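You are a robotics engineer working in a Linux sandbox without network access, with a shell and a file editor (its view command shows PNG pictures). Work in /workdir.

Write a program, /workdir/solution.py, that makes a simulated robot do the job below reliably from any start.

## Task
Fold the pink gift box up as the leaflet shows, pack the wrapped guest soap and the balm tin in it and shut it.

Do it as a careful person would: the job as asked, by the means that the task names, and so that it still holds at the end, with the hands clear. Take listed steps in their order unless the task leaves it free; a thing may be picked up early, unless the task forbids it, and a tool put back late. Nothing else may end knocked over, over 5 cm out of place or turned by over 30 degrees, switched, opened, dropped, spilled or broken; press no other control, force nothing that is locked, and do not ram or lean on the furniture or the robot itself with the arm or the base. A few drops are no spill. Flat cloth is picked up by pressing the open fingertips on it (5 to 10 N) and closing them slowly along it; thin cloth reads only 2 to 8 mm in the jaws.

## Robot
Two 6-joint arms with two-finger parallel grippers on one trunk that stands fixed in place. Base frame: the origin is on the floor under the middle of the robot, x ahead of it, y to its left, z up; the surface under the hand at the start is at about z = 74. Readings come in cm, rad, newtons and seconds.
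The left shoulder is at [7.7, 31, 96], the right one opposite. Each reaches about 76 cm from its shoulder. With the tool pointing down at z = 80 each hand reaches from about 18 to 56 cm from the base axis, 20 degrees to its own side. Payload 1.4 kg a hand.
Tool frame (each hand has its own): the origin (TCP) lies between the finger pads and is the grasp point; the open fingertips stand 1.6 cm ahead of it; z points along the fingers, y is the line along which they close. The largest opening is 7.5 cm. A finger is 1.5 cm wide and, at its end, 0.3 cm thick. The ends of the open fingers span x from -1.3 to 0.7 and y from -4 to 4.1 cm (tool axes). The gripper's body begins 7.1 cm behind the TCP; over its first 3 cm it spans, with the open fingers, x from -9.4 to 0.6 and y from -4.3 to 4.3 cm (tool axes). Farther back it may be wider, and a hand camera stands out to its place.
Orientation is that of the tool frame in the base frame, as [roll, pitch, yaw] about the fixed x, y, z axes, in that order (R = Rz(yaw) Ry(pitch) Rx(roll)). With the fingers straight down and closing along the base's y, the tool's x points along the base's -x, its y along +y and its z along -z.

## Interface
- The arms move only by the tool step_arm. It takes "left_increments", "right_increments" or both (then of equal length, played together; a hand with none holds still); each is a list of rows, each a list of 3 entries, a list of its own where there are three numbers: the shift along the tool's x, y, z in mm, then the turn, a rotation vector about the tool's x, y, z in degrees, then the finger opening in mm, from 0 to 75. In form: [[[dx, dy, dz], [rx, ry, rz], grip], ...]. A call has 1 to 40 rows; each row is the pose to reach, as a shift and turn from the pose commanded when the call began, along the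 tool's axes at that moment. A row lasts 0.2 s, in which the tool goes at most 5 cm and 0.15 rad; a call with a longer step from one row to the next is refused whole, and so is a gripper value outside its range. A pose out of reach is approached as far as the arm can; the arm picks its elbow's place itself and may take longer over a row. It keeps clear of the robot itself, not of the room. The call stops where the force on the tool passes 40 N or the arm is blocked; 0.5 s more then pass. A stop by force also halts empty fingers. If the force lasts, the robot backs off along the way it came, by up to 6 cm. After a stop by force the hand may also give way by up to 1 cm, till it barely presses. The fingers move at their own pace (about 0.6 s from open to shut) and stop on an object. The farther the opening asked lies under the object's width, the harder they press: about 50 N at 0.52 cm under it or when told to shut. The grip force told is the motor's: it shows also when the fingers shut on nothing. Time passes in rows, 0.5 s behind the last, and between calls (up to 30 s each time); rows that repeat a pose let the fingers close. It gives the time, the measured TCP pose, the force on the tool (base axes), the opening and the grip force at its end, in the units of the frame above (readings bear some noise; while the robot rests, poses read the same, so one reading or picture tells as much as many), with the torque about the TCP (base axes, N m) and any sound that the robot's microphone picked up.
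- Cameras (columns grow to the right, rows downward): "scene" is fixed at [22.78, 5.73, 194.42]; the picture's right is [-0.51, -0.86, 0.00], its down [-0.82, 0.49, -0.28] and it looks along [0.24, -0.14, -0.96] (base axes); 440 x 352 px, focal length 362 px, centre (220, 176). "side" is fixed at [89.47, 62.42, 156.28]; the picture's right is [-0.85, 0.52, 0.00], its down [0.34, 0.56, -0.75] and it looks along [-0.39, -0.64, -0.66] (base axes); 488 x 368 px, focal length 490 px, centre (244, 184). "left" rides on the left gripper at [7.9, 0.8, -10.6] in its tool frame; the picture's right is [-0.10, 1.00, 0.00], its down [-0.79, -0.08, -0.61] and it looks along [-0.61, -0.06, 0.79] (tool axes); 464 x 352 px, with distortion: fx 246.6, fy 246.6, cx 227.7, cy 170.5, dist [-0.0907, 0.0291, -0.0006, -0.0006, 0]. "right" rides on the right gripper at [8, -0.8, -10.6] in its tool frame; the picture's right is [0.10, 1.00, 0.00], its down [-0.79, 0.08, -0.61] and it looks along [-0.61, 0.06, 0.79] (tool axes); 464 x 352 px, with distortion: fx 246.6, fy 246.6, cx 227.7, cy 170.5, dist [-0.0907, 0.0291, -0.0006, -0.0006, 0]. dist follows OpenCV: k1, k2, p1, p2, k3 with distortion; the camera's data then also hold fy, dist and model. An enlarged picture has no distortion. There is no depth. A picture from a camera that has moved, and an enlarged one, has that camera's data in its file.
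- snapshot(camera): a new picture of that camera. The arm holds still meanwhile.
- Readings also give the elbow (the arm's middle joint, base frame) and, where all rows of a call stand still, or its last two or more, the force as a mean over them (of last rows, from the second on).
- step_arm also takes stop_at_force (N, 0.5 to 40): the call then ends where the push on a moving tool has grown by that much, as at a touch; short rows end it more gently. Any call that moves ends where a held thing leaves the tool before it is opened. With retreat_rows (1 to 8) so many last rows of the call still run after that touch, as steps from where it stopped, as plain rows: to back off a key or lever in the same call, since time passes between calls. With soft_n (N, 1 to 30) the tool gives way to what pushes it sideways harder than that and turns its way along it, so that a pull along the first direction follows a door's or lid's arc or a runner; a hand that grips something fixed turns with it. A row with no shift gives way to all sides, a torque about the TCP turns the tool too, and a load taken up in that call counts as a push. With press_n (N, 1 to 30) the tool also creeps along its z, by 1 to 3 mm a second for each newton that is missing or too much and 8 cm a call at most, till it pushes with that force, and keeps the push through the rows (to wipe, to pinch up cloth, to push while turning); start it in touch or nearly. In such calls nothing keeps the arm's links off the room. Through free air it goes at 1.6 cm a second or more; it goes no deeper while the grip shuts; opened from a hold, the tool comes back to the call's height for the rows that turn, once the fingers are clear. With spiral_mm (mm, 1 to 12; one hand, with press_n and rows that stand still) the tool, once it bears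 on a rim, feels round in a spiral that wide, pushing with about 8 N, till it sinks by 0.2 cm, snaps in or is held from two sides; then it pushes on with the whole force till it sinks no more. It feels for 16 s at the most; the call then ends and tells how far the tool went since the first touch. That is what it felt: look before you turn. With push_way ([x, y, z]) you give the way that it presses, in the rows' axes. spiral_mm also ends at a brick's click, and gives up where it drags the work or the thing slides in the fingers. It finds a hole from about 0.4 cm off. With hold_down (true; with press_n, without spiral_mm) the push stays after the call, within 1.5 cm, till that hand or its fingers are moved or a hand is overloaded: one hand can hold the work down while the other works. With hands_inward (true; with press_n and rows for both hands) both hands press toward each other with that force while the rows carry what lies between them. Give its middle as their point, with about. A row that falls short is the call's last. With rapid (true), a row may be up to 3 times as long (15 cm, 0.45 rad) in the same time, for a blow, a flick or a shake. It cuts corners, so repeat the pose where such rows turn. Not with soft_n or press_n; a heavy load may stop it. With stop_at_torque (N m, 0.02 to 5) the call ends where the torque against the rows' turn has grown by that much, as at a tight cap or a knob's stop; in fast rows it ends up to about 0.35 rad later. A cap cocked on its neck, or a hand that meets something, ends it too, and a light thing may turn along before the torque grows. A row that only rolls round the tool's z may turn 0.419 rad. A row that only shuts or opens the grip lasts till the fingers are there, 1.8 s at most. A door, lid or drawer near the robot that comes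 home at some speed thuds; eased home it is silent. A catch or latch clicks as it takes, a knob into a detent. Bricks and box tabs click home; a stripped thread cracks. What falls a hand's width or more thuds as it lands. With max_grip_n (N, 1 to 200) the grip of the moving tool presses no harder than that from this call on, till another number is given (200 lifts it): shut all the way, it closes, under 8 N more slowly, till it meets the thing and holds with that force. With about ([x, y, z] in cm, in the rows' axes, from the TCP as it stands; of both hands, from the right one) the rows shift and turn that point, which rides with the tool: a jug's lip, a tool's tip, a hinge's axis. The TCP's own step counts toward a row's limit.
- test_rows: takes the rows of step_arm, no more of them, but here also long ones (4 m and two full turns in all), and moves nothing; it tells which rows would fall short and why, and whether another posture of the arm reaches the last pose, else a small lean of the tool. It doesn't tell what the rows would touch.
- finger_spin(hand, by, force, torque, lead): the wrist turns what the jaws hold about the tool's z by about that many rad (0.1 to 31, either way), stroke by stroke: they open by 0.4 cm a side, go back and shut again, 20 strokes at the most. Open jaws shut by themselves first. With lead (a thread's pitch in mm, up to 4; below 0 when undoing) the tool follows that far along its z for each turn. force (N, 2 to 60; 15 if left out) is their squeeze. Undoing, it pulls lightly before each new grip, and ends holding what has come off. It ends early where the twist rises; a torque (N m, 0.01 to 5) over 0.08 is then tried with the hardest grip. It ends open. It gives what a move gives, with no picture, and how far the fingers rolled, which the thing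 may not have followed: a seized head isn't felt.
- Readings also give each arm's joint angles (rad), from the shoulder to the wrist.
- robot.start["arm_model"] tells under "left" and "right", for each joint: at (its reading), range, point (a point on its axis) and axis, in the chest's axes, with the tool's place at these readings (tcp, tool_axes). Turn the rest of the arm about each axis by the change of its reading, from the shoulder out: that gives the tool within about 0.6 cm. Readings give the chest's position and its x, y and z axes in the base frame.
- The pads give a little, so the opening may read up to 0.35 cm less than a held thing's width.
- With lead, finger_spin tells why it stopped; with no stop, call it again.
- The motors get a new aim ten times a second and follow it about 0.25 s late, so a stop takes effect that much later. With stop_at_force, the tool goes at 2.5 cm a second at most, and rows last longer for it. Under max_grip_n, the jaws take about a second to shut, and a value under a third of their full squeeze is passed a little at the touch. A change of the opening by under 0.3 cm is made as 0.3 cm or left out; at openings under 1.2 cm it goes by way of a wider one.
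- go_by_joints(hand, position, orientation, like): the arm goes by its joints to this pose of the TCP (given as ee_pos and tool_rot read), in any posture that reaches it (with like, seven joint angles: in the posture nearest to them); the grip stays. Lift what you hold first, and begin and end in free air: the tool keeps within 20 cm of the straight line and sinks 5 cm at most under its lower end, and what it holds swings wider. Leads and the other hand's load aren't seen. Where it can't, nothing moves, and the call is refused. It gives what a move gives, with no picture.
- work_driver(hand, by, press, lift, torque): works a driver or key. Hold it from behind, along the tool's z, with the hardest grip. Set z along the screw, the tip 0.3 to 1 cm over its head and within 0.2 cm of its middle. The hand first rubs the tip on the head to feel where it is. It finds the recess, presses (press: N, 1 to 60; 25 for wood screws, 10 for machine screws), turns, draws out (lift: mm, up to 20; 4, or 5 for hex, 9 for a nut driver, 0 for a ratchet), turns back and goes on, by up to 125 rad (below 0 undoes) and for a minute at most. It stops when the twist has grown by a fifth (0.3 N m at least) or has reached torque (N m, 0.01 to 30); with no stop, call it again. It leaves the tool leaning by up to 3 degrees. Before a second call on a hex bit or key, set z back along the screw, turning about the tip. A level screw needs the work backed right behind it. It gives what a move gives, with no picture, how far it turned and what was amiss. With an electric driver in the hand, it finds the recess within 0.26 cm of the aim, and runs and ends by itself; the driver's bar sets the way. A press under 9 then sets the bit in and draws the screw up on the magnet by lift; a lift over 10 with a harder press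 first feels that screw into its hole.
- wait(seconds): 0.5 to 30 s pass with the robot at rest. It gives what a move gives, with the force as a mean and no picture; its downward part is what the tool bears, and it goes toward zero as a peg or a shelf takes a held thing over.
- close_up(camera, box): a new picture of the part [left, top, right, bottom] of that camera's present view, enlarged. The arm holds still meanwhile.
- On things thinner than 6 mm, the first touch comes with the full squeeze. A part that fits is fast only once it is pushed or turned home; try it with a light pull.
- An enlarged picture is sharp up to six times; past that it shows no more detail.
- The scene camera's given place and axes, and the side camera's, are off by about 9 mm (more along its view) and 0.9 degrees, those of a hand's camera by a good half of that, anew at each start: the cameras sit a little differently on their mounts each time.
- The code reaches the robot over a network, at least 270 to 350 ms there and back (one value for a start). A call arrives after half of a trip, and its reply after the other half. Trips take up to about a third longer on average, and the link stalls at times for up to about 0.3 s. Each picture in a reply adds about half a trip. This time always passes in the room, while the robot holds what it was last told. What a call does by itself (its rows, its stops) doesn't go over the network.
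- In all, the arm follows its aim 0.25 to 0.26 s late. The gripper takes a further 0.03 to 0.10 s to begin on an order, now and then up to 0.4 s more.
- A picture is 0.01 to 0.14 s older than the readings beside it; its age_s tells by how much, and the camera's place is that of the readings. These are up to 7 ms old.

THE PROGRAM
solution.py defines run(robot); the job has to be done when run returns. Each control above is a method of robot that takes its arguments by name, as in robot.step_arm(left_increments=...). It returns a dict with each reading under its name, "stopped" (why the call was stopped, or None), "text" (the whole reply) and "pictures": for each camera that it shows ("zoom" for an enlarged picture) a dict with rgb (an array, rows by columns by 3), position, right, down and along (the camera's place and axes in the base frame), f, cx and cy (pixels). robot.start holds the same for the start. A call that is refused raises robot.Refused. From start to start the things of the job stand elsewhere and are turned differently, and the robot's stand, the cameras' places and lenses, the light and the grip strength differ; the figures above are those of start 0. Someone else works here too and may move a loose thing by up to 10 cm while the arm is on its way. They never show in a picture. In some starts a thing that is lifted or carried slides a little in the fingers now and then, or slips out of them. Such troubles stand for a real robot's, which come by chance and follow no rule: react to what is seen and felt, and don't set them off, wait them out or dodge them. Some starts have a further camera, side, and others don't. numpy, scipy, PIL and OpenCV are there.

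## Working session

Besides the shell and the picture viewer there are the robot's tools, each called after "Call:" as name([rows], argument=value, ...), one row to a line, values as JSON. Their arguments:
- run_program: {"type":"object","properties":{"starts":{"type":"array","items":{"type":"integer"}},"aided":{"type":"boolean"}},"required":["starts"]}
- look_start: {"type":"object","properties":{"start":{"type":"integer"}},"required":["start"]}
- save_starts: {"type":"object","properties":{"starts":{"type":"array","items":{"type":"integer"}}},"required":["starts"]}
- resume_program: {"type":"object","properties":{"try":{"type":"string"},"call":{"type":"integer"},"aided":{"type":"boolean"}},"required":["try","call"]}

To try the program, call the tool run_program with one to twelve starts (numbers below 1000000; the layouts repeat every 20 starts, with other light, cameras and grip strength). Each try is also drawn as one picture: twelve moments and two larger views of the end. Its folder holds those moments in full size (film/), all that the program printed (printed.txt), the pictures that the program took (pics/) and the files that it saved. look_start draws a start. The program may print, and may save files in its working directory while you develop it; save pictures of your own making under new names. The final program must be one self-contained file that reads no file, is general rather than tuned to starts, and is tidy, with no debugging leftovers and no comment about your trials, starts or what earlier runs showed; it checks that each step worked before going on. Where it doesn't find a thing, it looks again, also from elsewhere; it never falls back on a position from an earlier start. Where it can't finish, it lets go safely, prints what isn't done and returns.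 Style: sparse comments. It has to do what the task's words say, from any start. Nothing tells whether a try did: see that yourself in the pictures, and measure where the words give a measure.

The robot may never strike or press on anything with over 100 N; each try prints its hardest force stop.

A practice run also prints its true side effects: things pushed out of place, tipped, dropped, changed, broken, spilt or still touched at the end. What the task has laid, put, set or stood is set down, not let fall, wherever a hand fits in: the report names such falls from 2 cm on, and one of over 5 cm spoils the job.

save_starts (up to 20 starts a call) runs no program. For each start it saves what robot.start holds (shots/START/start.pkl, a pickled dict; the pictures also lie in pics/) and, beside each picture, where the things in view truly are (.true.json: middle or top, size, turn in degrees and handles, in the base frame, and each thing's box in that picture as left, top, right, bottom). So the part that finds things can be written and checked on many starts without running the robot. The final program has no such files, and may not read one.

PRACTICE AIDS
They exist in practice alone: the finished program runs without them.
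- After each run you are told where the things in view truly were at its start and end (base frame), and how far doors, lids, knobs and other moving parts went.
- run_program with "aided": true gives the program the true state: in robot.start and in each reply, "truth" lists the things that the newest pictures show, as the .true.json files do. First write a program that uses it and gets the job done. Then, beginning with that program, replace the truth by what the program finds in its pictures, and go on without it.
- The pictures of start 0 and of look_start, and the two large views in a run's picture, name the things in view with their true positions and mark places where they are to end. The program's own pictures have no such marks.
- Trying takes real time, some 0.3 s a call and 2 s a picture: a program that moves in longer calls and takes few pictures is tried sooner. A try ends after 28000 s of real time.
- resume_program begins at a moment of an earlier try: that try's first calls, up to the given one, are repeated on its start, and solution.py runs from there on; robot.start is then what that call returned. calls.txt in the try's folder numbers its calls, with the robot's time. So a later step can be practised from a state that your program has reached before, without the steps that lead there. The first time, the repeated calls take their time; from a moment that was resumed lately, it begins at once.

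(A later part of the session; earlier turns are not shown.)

```bash
cd /workdir && ls src ex runs | head -80 && wc -l src/*.py
```

```text
ex:
e1.py
e10.py
e11.py
e2.py
e3.py
e4.py
e5.py
e6.py
e7.py
e8.py
e9.py

runs:
002_start10
003_start2
004_start2
005_start2
006_start19
007_start3
008_start1
008_start11
008_start14
008_start19
008_start22
008_start4
009_start13
009_start4
010_start4
011_start4
012_start4
013_start4
014_start4
015_start4
016_start4
017_start4
018_start4
019_start4

src:
10_geom.py
20_box.py
30_vision.py
40_arm.py
50_rig.py
60_bench.py
   83 src/10_geom.py
   91 src/20_box.py
  199 src/30_vision.py
  137 src/40_arm.py
  241 src/50_rig.py
   27 src/60_bench.py
  778 total
```

```bash
cd /workdir && cat src/10_geom.py src/20_box.py src/40_arm.py
```

```text
import cv2
import numpy as np
from numpy.linalg import inv, norm
from scipy.optimize import least_squares
from scipy.spatial.transform import Rotation

TABLE = 74.0
DOWN = np.diag([-1.0, 1, -1])


class Trouble(Exception):
    """A step could not be done."""


# ---------------------------------------------------------------- geometry

def rmat(w):
    return Rotation.from_rotvec(w).as_matrix()


def rvec(R):
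    return Rotation.from_matrix(R).as_rotvec()


def rx(a):
    return rmat(np.radians([a, 0, 0]))


def ry(a):
    return rmat(np.radians([0, a, 0]))


def rz(a):
    return rmat(np.radians([0, 0, a]))


def sin(a):
    return np.sin(np.radians(a))


def cos(a):
    return np.cos(np.radians(a))


def wrap(a):
    return (a + 180) % 360 - 180


def pose(R=np.eye(3), p=(0, 0, 0)):
    T = np.eye(4)
    T[:3, :3], T[:3, 3] = R, p
    return T


def shift(x=0, y=0, z=0):
    return pose(p=(x, y, z))


def nudge(x):
    return pose(rmat(x[3:6]), x[:3])


def twist(T):
    return np.r_[T[:3, 3], rvec(T[:3, :3])]


def about(point, R):
    return pose(R, point - R @ point)


def apply(T, points):
    return np.asarray(points) @ T[:3, :3].T + T[:3, 3]


def blend(A, B, t):
    R = A[:3, :3] @ rmat(t * rvec(A[:3, :3].T @ B[:3, :3]))
    return pose(R, (1 - t) * A[:3, 3] + t * B[:3, 3])


def cuboid(xs, ys, zs):
    return np.array([(x, y, z) for x in xs for y in ys for z in zs], float)


# ---------------------------------------------------------------- the box
# Box axes: u toward the lid, v to the left, z up. A state holds the floor's
# x, y and yaw and, under each panel's name, the fold of its crease in degrees.

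CARD = 0.3
SIDES = {1: 'L', -1: 'R'}


def make_panels():
    """Each panel's parent, a point on its crease, the crease's axis and its outline in the flat blank."""
    def flip(points, su, sv):
        return [(su * u, sv * v) for u, v in points]

    ear = [(5.95, 8.5), (5.95, 13.25), (6.4, 13.65), (10.7, 13.65), (12.15, 11.1), (12.25, 8.5)]
    wing = [(12.6, 7.7), (12.85, 8.8), (13.5, 10.1), (14.5, 11.4), (15.8, 12.55), (17.3, 13.55),
            (20.5, 13.55), (22.5, 7.7)]
    outer = [(-5.78, 8.82), (5.78, 8.82), (5.78, 15.63), (-5.78, 15.63)]
    top = [(-5.35, 15.63), (5.35, 15.63), (5.35, 16.32), (-5.35, 16.32)]
    inner = [(-5.35, 16.32), (5.35, 16.32), (5.1, 23.0), (-5.1, 23.0)]
    corner = [(27.4 + 2 * sin(a), 5.3 + 2 * cos(a)) for a in (0, 30, 60, 90)]
    notch = [(-12.45 + 1.05 * sin(a), 1.05 * cos(a)) for a in (0, 45, 90, 135, 180)]
    panels = {
        'floor': (None, (0, 0), (1, 0), [(-5.65, -8.82), (5.65, -8.82), (5.65, 8.82), (-5.65, 8.82)]),
        'front': ('floor', (-5.65, 0), (0, 1), [(-5.65, -8.5), (-5.65, 8.5), (-12.45, 8.5), *notch, (-12.45, -8.5)]),
        'back': ('floor', (5.65, 0), (0, -1), [(5.65, -8.5), (5.65, 8.5), (12.45, 8.5), (12.45, -8.5)]),
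        'lid': ('back', (12.45, 0), (0, -1), [(12.45, -7.75), (12.45, 7.75), (23.3, 7.75), (23.3, -7.75)]),
        'tuck': ('lid', (23.3, 0), (0, -1), [(23.3, -7.3), (23.3, 7.3), *corner, *flip(corner, 1, -1)[::-1]])}
    for k, side in SIDES.items():
        panels['front ear' + side] = ('front', (0, 8.5 * k), (k, 0), flip(ear, -1, k))
        panels['back ear' + side] = ('back', (0, 8.5 * k), (k, 0), flip(ear, 1, k))
        panels['wing' + side] = ('lid', (0, 7.7 * k), (k, 0), flip(wing, 1, k))
        panels['outer' + side] = ('floor', (0, 8.82 * k), (k, 0), flip(outer, 1, k))
        panels['top' + side] = ('outer' + side, (0, 15.63 * k), (k, 0), flip(top, 1, k))
        panels['inner' + side] = ('top' + side, (0, 16.32 * k), (k, 0), flip(inner, 1, k))
    return panels


PANELS = make_panels()
NAMES = list(PANELS)
OUTLINES = [np.c_[p[3], np.zeros(len(p[3]))] for p in PANELS.values()]


def box_axes(state):
    return pose(rz(state['yaw']), (state['x'], state['y'], TABLE))


def panel_frames(state):
    """For each panel, the map from the flat blank to the base frame."""
    frames = {None: box_axes(state) @ shift(z=CARD / 2)}
    for name, (parent, pivot, axis, _) in PANELS.items():
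        R = rmat(np.array([*axis, 0.0]) * np.radians(state.get(name, 0)))
        frames[name] = frames[parent] @ about(np.array([*pivot, 0.0]), R)
    return np.array([frames[name] for name in NAMES])


def panel_corners(state):
    return [apply(T, outline) for T, outline in zip(panel_frames(state), OUTLINES)]


def make_rim(spacing=0.5):
    """Points along all outlines and slots: their panels, places and outward normals."""
    rows = []
    for i, outline in enumerate(OUTLINES):
        poly = outline[:, :2]
        after = np.roll(poly, -1, 0)
        turn = np.sign(np.sum(poly[:, 0] * after[:, 1] - poly[:, 1] * after[:, 0]))
        for a, b in zip(poly, after):
            t = (b - a) / norm(b - a)
            n = max(1, int(norm(b - a) / spacing))
            rows += [[i, *(a + (k + 0.5) / n * (b - a)), turn * t[1], -turn * t[0]] for k in range(n)]
    for u in (-2.93, 2.93):
        for v in (-8.17, 8.17):
            for du in (-0.7, -0.35, 0, 0.35, 0.7):
                rows += [[0, u + du, v + 0.23, 0, -1], [0, u + du, v - 0.23, 0, 1]]
            rows += [[0, u + 1.17, v, -1, 0], [0, u - 1.17, v, 1, 0]]
    rows = np.array(rows)
    return rows[:, 0].astype(int), rows[:, 1:3], rows[:, 3:5]


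def half_planes(outline):
    hull = cv2.convexHull(np.float32(outline[:, :2]))[:, 0].astype(float)
    t = np.roll(hull, -1, 0) - hull
    n = np.c_[t[:, 1], -t[:, 0]] / norm(t, axis=1)[:, None]
    n *= np.sign(np.sum(n * (hull - hull.mean(0)), 1))[:, None]
    return n, np.sum(n * hull, 1)


RIM_PANEL, RIM_UV, RIM_OUT = make_rim()
BOUNDS = [half_planes(outline) for outline in OUTLINES]


# ---------------------------------------------------------------- the arms
# A hand's pose is that of the tool's axes at the middle of the fingertips.

TIP = shift(z=1.6)
BEAM = cuboid((-6, 16), (-43, 43), (82, 89.3))
SHOULDER = cuboid((0, 12), (25, 35), (89, 103))
BALL = cuboid((-1, 0, 1), (-1, 0, 1), (-1, 0, 1))
BALL = BALL[BALL.any(1)] / norm(BALL[BALL.any(1)], axis=1)[:, None]

# Errors of an arm: joint zeros, sag under weight, base shift and tilt, camera shift and turn.
USUAL_ERROR = np.r_[np.zeros(6), 0.001, 0.001, 0.005, 0.011, np.zeros(11)]
ERROR_SPREAD = np.r_[[0.02] * 6, 0.003, 0.003, 0.01, 0.01, [0.4] * 3, [0.005] * 2, [0.8] * 3, [0.012] * 3]
JOINT_STIFFNESS = np.array([80, 80, 80, 10, 10, 10.0])


class Step:
    """A hand's pose, its opening in cm (None: as before) and the force that it should exert."""

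    def __init__(self, pose, grip=None, force=(0, 0, 0)):
        self.pose, self.grip, self.force = pose, grip, np.array(force, float)

    def toward(self, other, t):
        return Step(blend(self.pose, other.pose, t), self.grip + t * (other.grip - self.grip),
                    self.force + t * (other.force - self.force))


def hand_hulls(width):
    """Convex parts of a hand in its own axes: fingers, body, motor, stalk and camera."""
    parts = []
    for k in (-1, 1):
        rings = [cuboid((x, 0.6), (k * width / 2, k * (width / 2 + thick)), (z,))
                 for z, x, thick in ((0, -0.6, 0.3), (-5, -3.8, 1.6), (-8.7, -8.5, 2.2))]
        parts += [np.r_[rings[0], rings[1]], np.r_[rings[1], rings[2]]]
    return parts + [cuboid((-9.4, 0.6), (-4.3, 4.3), (-8.7, -12)), cuboid((-8, -0.8), (-3.6, 3.6), (-12, -19)),
                    cuboid((0, 8), (-1.3, 1.3), (-11.5, -14)), cuboid((6.5, 11), (-2.6, 2.6), (-11, -15.5))]


class Arm:
    """An arm's kinematics, its errors, its readings and the pose it was last told."""

    def __init__(self, start, name):
        self.name, self.side = name, 1 if name == 'left' else -1
        model = start['arm_model'][name]
        chest = pose(np.array(start['chest axes']).T, start['chest position'])
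        self.live = [i for i, axis in enumerate(model['axis']) if any(axis)]
        self.zero, self.range = np.array(model['at'])[self.live], np.array(model['range'])[self.live]
        self.points = apply(chest, np.array(model['point'])[self.live])
        axes = np.array(model['axis'])[self.live] @ chest[:3, :3].T
        self.axes = axes / norm(axes, axis=1)[:, None]
        self.home = chest @ pose(Rotation.from_matrix(np.array(model['tool_axes']).T).as_matrix(), model['tcp'])
        T, p, _ = self.chain(np.radians([0, 0, 90, 0, 90, 0]))
        self.shoulder, self.offset = np.r_[p[0, :2], p[1, 2]], p[1, 0] - p[0, 0]
        self.upper, self.fore, self.neck = norm(p[2] - p[1]), norm(p[3] - p[2]), p[4, 0] - p[3, 0]
        self.crook = np.arctan2(p[3, 2] - p[2, 2], p[3, 0] - p[2, 0])
        self.wrist = apply(inv(T @ TIP), p[3] + (self.neck, 0, 0))
        self.error = USUAL_ERROR.copy()
        self.note(start)
        self.mount = inv(self.read) @ camera_pose(start['pictures'][name])
        self.aim, self.step = self.read, Step(self.now(), self.width)

    def note(self, reply):
        self.q = np.array(reply[self.name + '_joint angles'])[self.live]
        self.read = pose(Rotation.from_euler('xyz', reply[self.name + '_tool_rot']).as_matrix(),
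                         reply[self.name + '_ee_pos'])
        self.width, self.force = reply[self.name + '_width'], np.array(reply[self.name + '_wrist_force'])

    def chain(self, q):
        """The tool's pose and each joint's point and axis."""
        T, points, axes = np.eye(4), [], []
        for point, axis, R in zip(self.points, self.axes, rmat(self.axes * (q - self.zero)[:, None])):
            points.append(apply(T, point))
            axes.append(T[:3, :3] @ axis)
            T = T @ about(point, R)
        return T @ self.home, np.array(points), np.array(axes)

    def joints(self, poses):
        """Joint angles for hand poses, and the room left to the limits in rad (below 0: out of reach)."""
        R = poses[..., :3, :3]
        w = poses[..., :3, 3] + R @ self.wrist - self.shoulder
        swing = np.arctan2(w[..., 1], w[..., 0])
        c, s = np.cos(swing)[..., None], np.sin(swing)[..., None]
        ahead, aside = c * R[..., 0, :] + s * R[..., 1, :], c * R[..., 1, :] - s * R[..., 0, :]
        pitch = np.arctan2(-R[..., 2, 2], ahead[..., 2])
        pitch = np.where(pitch < -np.pi / 2, pitch + 2 * np.pi, pitch)
        r = np.hypot(w[..., 0], w[..., 1]) - self.offset - self.neck * np.cos(pitch)
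        z = w[..., 2] + self.neck * np.sin(pitch)
        span = np.hypot(r, z)
        bend = np.arccos(np.clip((span ** 2 - self.upper ** 2 - self.fore ** 2) / (2 * self.upper * self.fore), -1, 1))
        lean = np.arctan2(r, z) - np.arctan2(self.fore * np.sin(bend), self.upper + self.fore * np.cos(bend))
        q = np.stack([-self.side * swing, lean, bend + self.crook, pitch - lean - bend - self.crook + np.pi / 2,
                      np.pi / 2 + self.side * np.arcsin(np.clip(aside[..., 2], -1, 1)),
                      self.side * np.arctan2(-aside[..., 0], aside[..., 1])], -1)
        room = np.minimum(q - self.range[:, 0], self.range[:, 1] - q).min(-1)
        return q, np.minimum(room, (self.upper + self.fore - 0.5 - span) / 10)

    def loads(self, q):
        """Rough torques of the arm's own weight on its four middle joints."""
        T, p, axes = self.chain(q)
        centres = np.array([(p[1] + p[2]) / 2, (p[2] + p[3]) / 2, p[4], p[5], apply(T, (-4.35, 0, -9))])
        weights = np.outer([1.3, 1.0, 0.45, 0.4, 0.7], (0, 0, -0.0981))
        return np.array([np.cross(centres[j - 1:] - p[j], weights[j - 1:]).sum(0) @ axes[j] for j in range(1, 5)])

    def base(self, error):
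        return shift(*error[10:13]) @ about(self.shoulder, rmat([*error[13:15], 0]))

    def true_tool(self, q, error, loads=None):
        loads = self.loads(q) if loads is None else loads
        return self.base(error) @ self.chain(q + error[:6] + np.r_[0, error[6:10] * loads, 0])[0]

    def now(self):
        """Where the hand truly is."""
        return self.true_tool(self.q, self.error) @ inv(self.chain(self.q)[0]) @ self.read @ TIP

    def camera(self):
        return self.now() @ inv(TIP) @ self.mount @ nudge(self.error[15:])

    def order(self, step):
        """The tool pose to command so that the hand truly comes to the step's pose, pushing with its force."""
        q = self.joints(inv(self.base(self.error)) @ step.pose)[0]
        q = q - self.error[:6] - np.r_[0, self.error[6:10] * self.loads(q), 0]
        _, points, axes = self.chain(q)
        give = np.cross(axes, step.pose[:3, 3] - points) @ step.force / 100 / JOINT_STIFFNESS
        return self.chain(q + give)[0] @ inv(self.true_tool(q, self.error)) @ step.pose @ inv(TIP)

    def forget_aim(self):
        self.aim, self.step = self.read, Step(self.now(), self.step.grip)

    def hulls(self, own_view=False):
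        T = self.now()
        parts = [apply(T, part) for part in hand_hulls(self.width)]
        if own_view:
            return parts[:5]
        p = self.chain(self.q)[1]
        p = [p[1], p[2], p[3], apply(T, self.wrist)]
        return parts + [np.r_[a + 5.5 * BALL, b + 5.5 * BALL] for a, b in zip(p, p[1:])]
```

```bash
cd /workdir && cat src/50_rig.py src/60_bench.py dev.py ex/e11.py env.py mk.sh
```

```text
def hand_points(width):
    parts = hand_hulls(width)
    return np.concatenate([np.unique((p[:, None] + p[None]).reshape(-1, 3) / 2, axis=0) for p in parts])


HAND = hand_points(7.5)


def beam_gap(poses):
    """The room between hands at these poses and the beam or the shoulders on it."""
    points = np.einsum('...ij,nj->...ni', poses[..., :3, :3], HAND) + poses[..., None, :3, 3]
    points[..., 1] = abs(points[..., 1])
    return np.min([norm(np.maximum(0, np.maximum(block.min(0) - points, points - block.max(0))), axis=-1).min(-1)
                   for block in (BEAM, SHOULDER)], 0)


def row_count(A, B, pace, turn):
    way = twist(inv(A) @ B)
    return max(norm(way[:3]) / pace, np.degrees(norm(way[3:])) / turn)


def lowest(T):
    return apply(T, HAND)[:, 2].min() - TABLE


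class Rig:
    """Moves the arms and takes pictures, allowing for the errors of arms and cameras."""

    def __init__(self, robot):
        self.robot = robot
        self.left, self.right = self.arms = Arm(robot.start, 'left'), Arm(robot.start, 'right')
        scene = robot.start['pictures']['scene']
        self.scene_picture, self.scene_pose = scene, camera_pose(scene)
        self.heard = ''

    def other(self, arm):
        return self.right if arm is self.left else self.left

    def play(self, rows, free=False, **options):
        """Runs a row of steps with each arm; False if the motion was cut short."""
        orders = {arm: [(arm.aim, arm.step.grip)] for arm in rows}
        for i in range(max(len(steps) for steps in rows.values())):
            steps = {arm: r[min(i, len(r) - 1)] for arm, r in rows.items()}
            ends = {arm: (orders[arm][-1][0], arm.order(step)) for arm, step in steps.items()}
            count = int(max(row_count(*e, 4.7, 8.2) for e in ends.values())) + 1
            for arm, step in steps.items():
                orders[arm] += [(blend(*ends[arm], (n + 1) / count), step.grip) for n in range(count)]
                arm.step = step
        for first in range(1, len(orders[arm]), 40):
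            arguments = dict(options)
            for arm, all_rows in orders.items():
                part = all_rows[first:first + 40]
                ways = [(twist(inv(arm.aim) @ T), grip) for T, grip in part]
                arguments[arm.name + '_increments'] = [
                    [(10 * w[:3]).tolist(), np.degrees(w[3:]).tolist(), float(np.clip(10 * grip, 0, 75))]
                    for w, grip in ways]
                arm.aim = part[-1][0]
            reply = self.robot.step_arm(**arguments)
            self.heard += reply['text']
            for arm in self.arms:
                arm.note(reply)
            if reply['stopped'] or 'out of reach' in reply['text']:
                for arm in orders:
                    arm.forget_aim()
                return False
        for arm in orders if free else ():
            arm.aim = blend(arm.aim, arm.read, 0.6)
        return True

    def move(self, paths, pace=2.0, turn=6.0, hold=1, **options):
        """Takes each hand through its steps on straight lines, in time with the other hand."""
        rows = {arm: [arm.step] for arm in paths}
        for i in range(max(len(path) for path in paths.values())):
            legs = {}
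            for arm, path in paths.items():
                a, b = rows[arm][-1], path[min(i, len(path) - 1)]
                legs[arm] = a, Step(b.pose, a.grip if b.grip is None else b.grip, b.force)
            count = int(max(max(row_count(a.pose, b.pose, pace, turn), norm(a.force - b.force) / 2.5)
                            for a, b in legs.values())) + 1
            for arm, (a, b) in legs.items():
                rows[arm] += [a.toward(b, (n + 1) / count) for n in range(count)]
        return self.play({arm: r[1:] + r[-1:] * hold for arm, r in rows.items()}, **options)

    def route(self, arm, goal, clear):
        """Poses that lead through the air to the goal, with the hand that high over the table on the way."""
        def raised(T, height):
            best = T
            for rise in np.arange(1, height - lowest(T) + 1):
                for back in range(12):
                    inward = (arm.shoulder - T[:3, 3]) * (1, 1, 0)
                    higher = shift(*(inward / norm(inward) * back + (0, 0, rise))) @ T
                    if arm.joints(higher)[1] > 0.02:
                        best = higher
                        break
            return best

        start = arm.step.pose
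        for height in np.arange(clear, 36, 3):
            a, b = raised(start, height), raised(goal, height)
            qa, qb = arm.joints(a)[0], arm.joints(b)[0]
            across = [arm.chain(qa + t * (qb - qa))[0] @ TIP for t in np.linspace(0, 1, 9)[1:-1]]
            ends = min(beam_gap(start), beam_gap(goal), 2.5)
            if beam_gap(np.array(across)).min() >= ends and min(map(lowest, across)) > clear - 2:
                break
        return [a, *across, b, goal]

    def travel(self, goals, clear=10.0):
        """Brings each hand to its step by way of the given height."""
        for _ in range(2):
            rows = {}
            for arm, goal in goals.items():
                poses = [arm.step.pose, *self.route(arm, goal.pose, clear)]
                time = np.cumsum([0] + [row_count(A, B, 3.8, 7) + 1e-6 for A, B in zip(poses, poses[1:])])
                marks = np.interp(np.linspace(0, time[-1], int(time[-1]) + 2)[1:-1], time, np.arange(len(time)))
                rows[arm] = [Step(blend(poses[int(m)], poses[int(m) + 1], m % 1), goal.grip if m > 1 else arm.step.grip)
                             for m in marks] + [goal] * 3
            if self.play(rows, free=True):
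                return
        raise Trouble('an arm could not get where it was sent')

    def look(self, arm):
        view = View(self.robot.snapshot(camera=arm.name)['pictures'][arm.name], arm.camera())
        view.hide(arm.hulls(own_view=True) + self.other(arm).hulls() + [BEAM])
        return view

    def look_down(self, centre=None, size=50.0):
        """A view from the scene camera, enlarged to that size around a point."""
        if centre is None:
            picture = self.robot.snapshot(camera='scene')['pictures']['scene']
        else:
            whole = View(self.scene_picture, self.scene_pose)
            frame = np.array([whole.w, whole.h])
            half = frame / 2 * min(1, whole.f * size / whole.depth(centre) / whole.h)
            middle = np.clip(whole.project(np.asarray(centre)), half, frame - half)
            picture = self.robot.close_up(camera='scene', box=[*map(float, middle - half), *map(float, middle + half)])
            picture = picture['pictures']['zoom']
        view = View(picture, self.scene_pose)
        view.hide(self.left.hulls() + self.right.hulls() + [BEAM], 2)
        return view

    def rest_pose(self, arm):
        return Step(pose(rz(-20 * arm.side) @ DOWN, (27, 50 * arm.side, TABLE + 24)), 7.5)

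    def rest(self, *arms, clear=10.0):
        self.travel({arm: self.rest_pose(arm) for arm in arms or self.arms}, clear)


class Calibration:
    """Learns the errors of both arms and all cameras from pictures of the flat blank and of the fingertips."""

    def __init__(self, rig):
        self.rig, self.sights, self.tips = rig, [], []
        self.scene_start = camera_pose(rig.scene_picture)

    def run(self):
        rig = self.rig
        self.blank, score = find_blank(rig.look_down())
        if score < 0.4:
            raise Trouble('the flat box was not found')
        centre = apply(box_axes(self.blank), (4, 0, 0))
        if not self.sight(None, rig.look_down(centre, 56)):
            raise Trouble('the flat box was not seen clearly')
        for arm in rig.right, rig.left:
            good = 0
            for goal in self.viewpoints(arm, centre):
                rig.travel({arm: Step(goal, 7.5)}, 7)
                if self.sight(arm, rig.look(arm)):
                    good += 1
                    if good == 1:
                        self.see_fingers(arm, goal)
                    if good < 3:
                        self.solve()
            rig.rest(arm)
            if good < 4:
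                raise Trouble('the %s camera did not see the flat box' % arm.name)
        return self.solve()

    def viewpoints(self, arm, centre):
        goals, k = [], -arm.side
        for yaw, tilt, lean, distance in ((10, 10, 0, 32), (0, 0, 20, 27), (0, 40, 10, 25), (45, 15, -10, 25),
                                          (90, 5, 10, 27), (90, 30, 15, 28), (60, 35, 20, 27)):
            R = rx(k * tilt) @ ry(-lean) @ rz(k * yaw) @ DOWN
            eye = pose(R) @ inv(TIP) @ arm.mount
            T = pose(R, centre - eye[:3, 3] - distance * eye[:3, 2])
            T = shift(z=max(0, 6 - lowest(T))) @ T
            moves = cuboid(range(-16, 17, 2), range(-24, 25, 2), range(0, 13, 3))
            poses = np.array([shift(*m) @ T for m in moves[np.argsort(norm(moves, axis=1))]])
            poses = poses[arm.joints(poses)[1] > 0.12]
            goals += [P for P in poses[:200] if beam_gap(P) > 3.5][:1]
        return goals

    def sight(self, arm, view):
        seen, _ = find_blank(view, self.blank)
        if sum(a is arm for a, *_ in self.sights) >= 2:
            seen = self.blank
        H = locate_camera(view, seen)
        if H is not None:
            spread = inv(H) / 4 + np.diag([0.03] * 3 + [0.001] * 3) ** 2
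            posture = (arm.q, arm.loads(arm.q)) if arm else None
            self.sights.append((arm, posture, inv(view.T) @ box_axes(seen), np.linalg.cholesky(inv(spread)).T))
        return H is not None

    def see_fingers(self, arm, goal):
        for grip, box, k in (7.5, [110, 110, 200, 190], -1), (7.5, [255, 110, 345, 190], 1), (0, [185, 110, 275, 190], 0):
            if grip != arm.step.grip:
                self.rig.move({arm: [Step(goal, grip)]}, hold=4)
            ray = fingertip_ray(self.rig.robot.close_up(camera=arm.name, box=box)['pictures']['zoom'])
            if ray is not None:
                self.tips.append((arm, (0.6, k * (arm.width / 2 + 0.13), 1.4), ray))

    def solve(self):
        """Fits all errors at once; returns the blank's place."""
        arms, blank = self.rig.arms, self.blank
        spread = np.r_[ERROR_SPREAD, ERROR_SPREAD, [1.0] * 3, [0.016] * 3, 10, 10, 10]

        def unpack(x):
            x = x * spread
            return (dict(zip(arms, x[:42].reshape(2, 21) + USUAL_ERROR)), self.scene_start @ nudge(x[42:48]),
                    {key: blank[key] + d for key, d in zip(('x', 'y', 'yaw'), x[48:])})

        def misfit(x):
            errors, scene, state = unpack(x)
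            to_box, parts = inv(box_axes(state)), [x]
            for arm, posture, box_seen, weight in self.sights:
                eye = scene
                if arm:
                    eye = arm.true_tool(posture[0], errors[arm], posture[1]) @ arm.mount @ nudge(errors[arm][15:])
                parts.append(weight @ twist(box_seen @ to_box @ eye))
            for arm, tip, ray in self.tips:
                p = apply(inv(arm.mount @ nudge(errors[arm][15:])), tip)
                parts.append((p[:2] / p[2] - ray) / 0.002)
            return np.concatenate(parts)

        fit = least_squares(misfit, np.zeros(len(spread)), method='lm', max_nfev=4 * len(spread), diff_step=None)
        errors, self.rig.scene_pose, self.blank = unpack(fit.x)
        for arm in arms:
            arm.error = errors[arm]
        self.misfit = np.sqrt(np.mean(fit.fun ** 2))
        return self.blank


# ---------------------------------------------------------------- where to work
# A plan is a list of phases; a phase gives each hand's steps in the box's axes.

def placed(step, B):
    return Step(B @ step.pose, step.grip, B[:3, :3] @ step.force)


def plan_poses(plan):
    poses = {}
    for phase in plan:
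        for arm, steps in phase.items():
            poses.setdefault(arm, []).extend(step.pose for step in steps)
    return {arm: np.array(p) for arm, p in poses.items()}


def flat_pose(B):
    return {'x': B[0, 3], 'y': B[1, 3], 'yaw': np.degrees(np.arctan2(B[1, 0], B[0, 0]))}


STATIONS = cuboid(range(22, 57, 2), range(-44, 17, 2), range(-130, 71, 10))
STATION_AXES = np.array([box_axes({'x': x, 'y': y, 'yaw': yaw}) for x, y, yaw in STATIONS])


def joint_room(poses, B):
    return np.min([arm.joints(B[..., None, :, :] @ p)[1].min(-1) for arm, p in poses.items()], 0)


# ---- development harness (not part of the final program)
import pickle, os, sys, time
np.set_printoptions(precision=2, suppress=True, linewidth=170)
class Spy:
    def __init__(s, robot):
        s._r = robot; s.start = robot.start; s.Refused = robot.Refused; s.n = 0; s.T = {}; s.log = []; s.clock = 0; s.seen(robot.start)
    def seen(s, r):
        for t in r.get('truth', []) or []: s.T[t['name'].replace('pink gift box', 'box').strip()] = dict(t, n=s.n)
        s.clock = r.get('clock', s.clock)
    def __getattr__(s, name):
        def f(**kw):
            r = getattr(s._r, name)(**kw); s.n += 1; s.seen(r)
            if name in ('step_arm', 'wait'):
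                for l in r['text'].split('\n'):
                    if l.strip() and not l.startswith(('clock', 'left_', 'right_', 'chest', 'right joints', 'left joints')): print(f'   [{s.n}] >>', l[:200])
            return r
        return f
    def angles(s):
        short = lambda k: k[4:].replace('left ', 'L').replace('right ', 'R').replace(' wall', '').replace('wall ', '').replace('front ear', 'fe').replace('back ear', 'be').replace('lid ', '').replace(' flap', '')
        return ' '.join(f"{short(k)}={t['now']:.0f}" + ('?' if t['n'] < s.n - 1 else '') for k, t in s.T.items() if 'now' in t and abs(t['now']) > .7)
    def truth(s):
        b = s.T['box']; st = dict(x=b['centre'][0], y=b['centre'][1], yaw=wrap(b['yaw'] + 90))
        for k, t in s.T.items():
            if 'now' in t:
                w = k[4:].split(); side = {'left': 'L', 'right': 'R'}.get(w[0], '')
                if side: w = w[1:]
                nm = ' '.join(w[:2]) if 'ear' in w else 'top' if 'top' in w else 'wing' if 'wing' in w else 'tuck' if 'tuck' in w else w[0]
                if nm + side in PANELS: st[nm + side] = t['now']
        F = panel_frames(dict(st, x=0, y=0, yaw=0)); A = [0j]; B = [complex(*b['centre'][:2])]
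        for k, i, c in (('lid', 'lid', (17.92, 0)), ('left inner wall', 'innerL', (0, 19.66)), ('right inner wall', 'innerR', (0, -19.66)), ('left outer wall', 'outerL', (0, 12.24)), ('right outer wall', 'outerR', (0, -12.24)), ('front wall', 'front', (-9.05, 0)), ('back wall', 'back', (9.05, 0))):
            t = s.T.get('box ' + k)
            if t and t['n'] == b['n'] and i in ('outerL', 'outerR', 'front', 'back'): A.append(complex(*apply(F[NAMES.index(i)], (*c, 0))[:2])); B.append(complex(*t['centre'][:2]))
        if len(A) > 2:
            A = np.array(A); B = np.array(B); r = np.sum((B - B.mean()) * np.conj(A - A.mean())); st['yaw'] += np.clip(wrap(np.degrees(np.angle(r)) - st['yaw']), -.5, .5)
        return st
    def box(s):
        st = s.truth(); T = s.T['gauge']['T'] @ box_axes(st)
        return dict(st, x=T[0, 3], y=T[1, 3], yaw=np.degrees(np.arctan2(T[1, 0], T[0, 0])))
    def set_gauge(s, box): s.T['gauge'] = dict(T=box_axes(box) @ inv(box_axes(s.truth())))
def freeze(o):
    d = dict(o.__dict__); d.pop('robot', None); d.pop('rig', None); return d
def checkpoint(name, rig, **extra):
    arms = [dict(freeze(a), step=a.step.__dict__) for a in rig.arms]
    d = {k: v for k, v in freeze(rig).items() if k not in ('left', 'right', 'arms')}
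    pickle.dump(dict(arms=arms, rig=d, extra=extra, n=rig.robot.n, T=rig.robot.T), open(f'ck_{name}.pkl', 'wb'))
    print(f'## checkpoint {name} call {rig.robot.n} t={rig.robot.clock:.0f}')
def restore(path, robot):
    c = pickle.load(open(path, 'rb')); rig = Rig.__new__(Rig); rig.__dict__.update(c['rig']); rig.robot = robot
    arms = []
    for d in c['arms']:
        a = Arm.__new__(Arm); a.__dict__.update(d); a.step = Step(**a.step); arms.append(a)
    rig.left, rig.right = rig.arms = tuple(arms); robot.n = c['n']; robot.T = {**c['T'], **robot.T}
    return rig, c['extra']
def tipin(arm, state): return (inv(box_axes(state)) @ arm.now())[:3, 3]
def fmt(st): return ' '.join(f'{k}={v:.1f}' if k in ('x', 'y', 'yaw') else f'{k}={v:.0f}' for k, v in st.items() if abs(v) > .7)
def run(robot):
    robot=Spy(robot); rig,ex=restore('/workdir/runs/015_start4/ck_drag.pkl',robot)
    L,R=rig.arms; box=robot.box(); B=box_axes(box)
    def S(u,z,tilt,v=0,force=(0,0,0),grip=0,lean=0):
        return Step(B@pose(rx(lean)@ry(tilt)@rz(90)@DOWN,(u,v,z))@shift(y=grip/2),grip,B[:3,:3]@force)
    def show(t): print(t,tipin(R,box),robot.angles(),fmt(robot.box())[:24])
    rig.travel({L:S(-3.5,2.5,-50),R:S(31,2,16,grip=5)}); print(tipin(R,box))
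    rig.move({L:[S(-3.5,.3,-50),S(-3.5,.3,-50,force=(0,0,-10))],R:[S(31,.08,16,grip=5),S(31,.08,16,force=(0,0,-1.5),grip=5)]},pace=.7)
    def arc(r,a): return 5.65+r*cos(a),r*sin(a)
    def A(a,r,t,f,grip=5,lean=0): return S(*arc(r,a),t,force=f*np.array([cos(a),0,sin(a)]),grip=grip,lean=lean)
    rig.move({R:[S(29.4,.08,16,force=(-3,0,-1),grip=5),A(2,23.75,16,-3),A(5,23.5,16,-3),A(10,23,18,-2.5,5,4),A(16,22.5,24,-2,5,9),A(24,22,32,-1.5,5,15)]},pace=.6); show('up')
    for w in ((28,20,38,0,3,20),(42,20.3,36,0,0,22),(60,20.5,25,4,0,22),(85,20.5,8,5,0,22),(112,20.5,-15,5,0,22),(85,20.5,5,2,0,22),(58,20.5,28,0,0,22),(56,20.5,30,0,3,22),(54,26,30,0,3,22)):
        rig.move({R:[A(*w)]},pace=1,hold=2); show(w)
        if robot.truth()['back']<3: return
        if w[0] in(28,112): robot.snapshot(camera='side')
    checkpoint('48',rig,box=box)
    rig.move({R:[S(28,15,30,lean=15),S(24,5,38,lean=12),S(18,3,50,lean=10),S(12,3,57,lean=10)]}); show('under')
    robot.snapshot(camera='side')
    def push(a,r=5,rest=None):
        u,z=arc(r,a); f=.17*np.radians(max(0,a-(a/2 if rest is None else rest)))/r*100; n=np.array([-sin(a),0,cos(a)])
        return S(u-.3*n[0],z-.3*n[2],np.interp(a,[45,90,130,175],[57,48,25,5]),force=f*n,lean=10)
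    for a in (55,70,90,110,130):
        rig.move({R:[push(a,rest=max(48,a/2))]},pace=1); show(a)
    robot.snapshot(camera='side')
    checkpoint('130',rig,box=box)
    rig.move({L:[S(-3.5,.5,-50),S(-9,2,-50),S(-21,3,-50)]}); show('out')
    for a in (145,160,170,178):
        rig.move({R:[push(a)]},pace=1); show(a)
    robot.snapshot(camera='side')
    checkpoint('178',rig,box=box)
    for a in (160,140,120,100,80,65):
        rig.move({R:[push(a,rest=87)]},pace=1); show(a)
    robot.snapshot(camera='side')
    checkpoint('up',rig,box=box)
import glob,pickle,json,time,re,os,sys
for f in sorted(glob.glob('/workdir/src/[1-8]*.py')): exec(open(f).read())
exec(open('/workdir/dbg.py').read()); exec(open('/workdir/dev.py').read())
S0=pickle.load(open('/workdir/shots/0/start.pkl','rb'))
#!/bin/bash
# mk.sh [experiment]: build solution.py
if [ -z "$1" ]; then cat src/*.py > solution.py; else cat src/[1-8]*.py dev.py ex/$1.py > solution.py; fi
python -m py_compile solution.py
```

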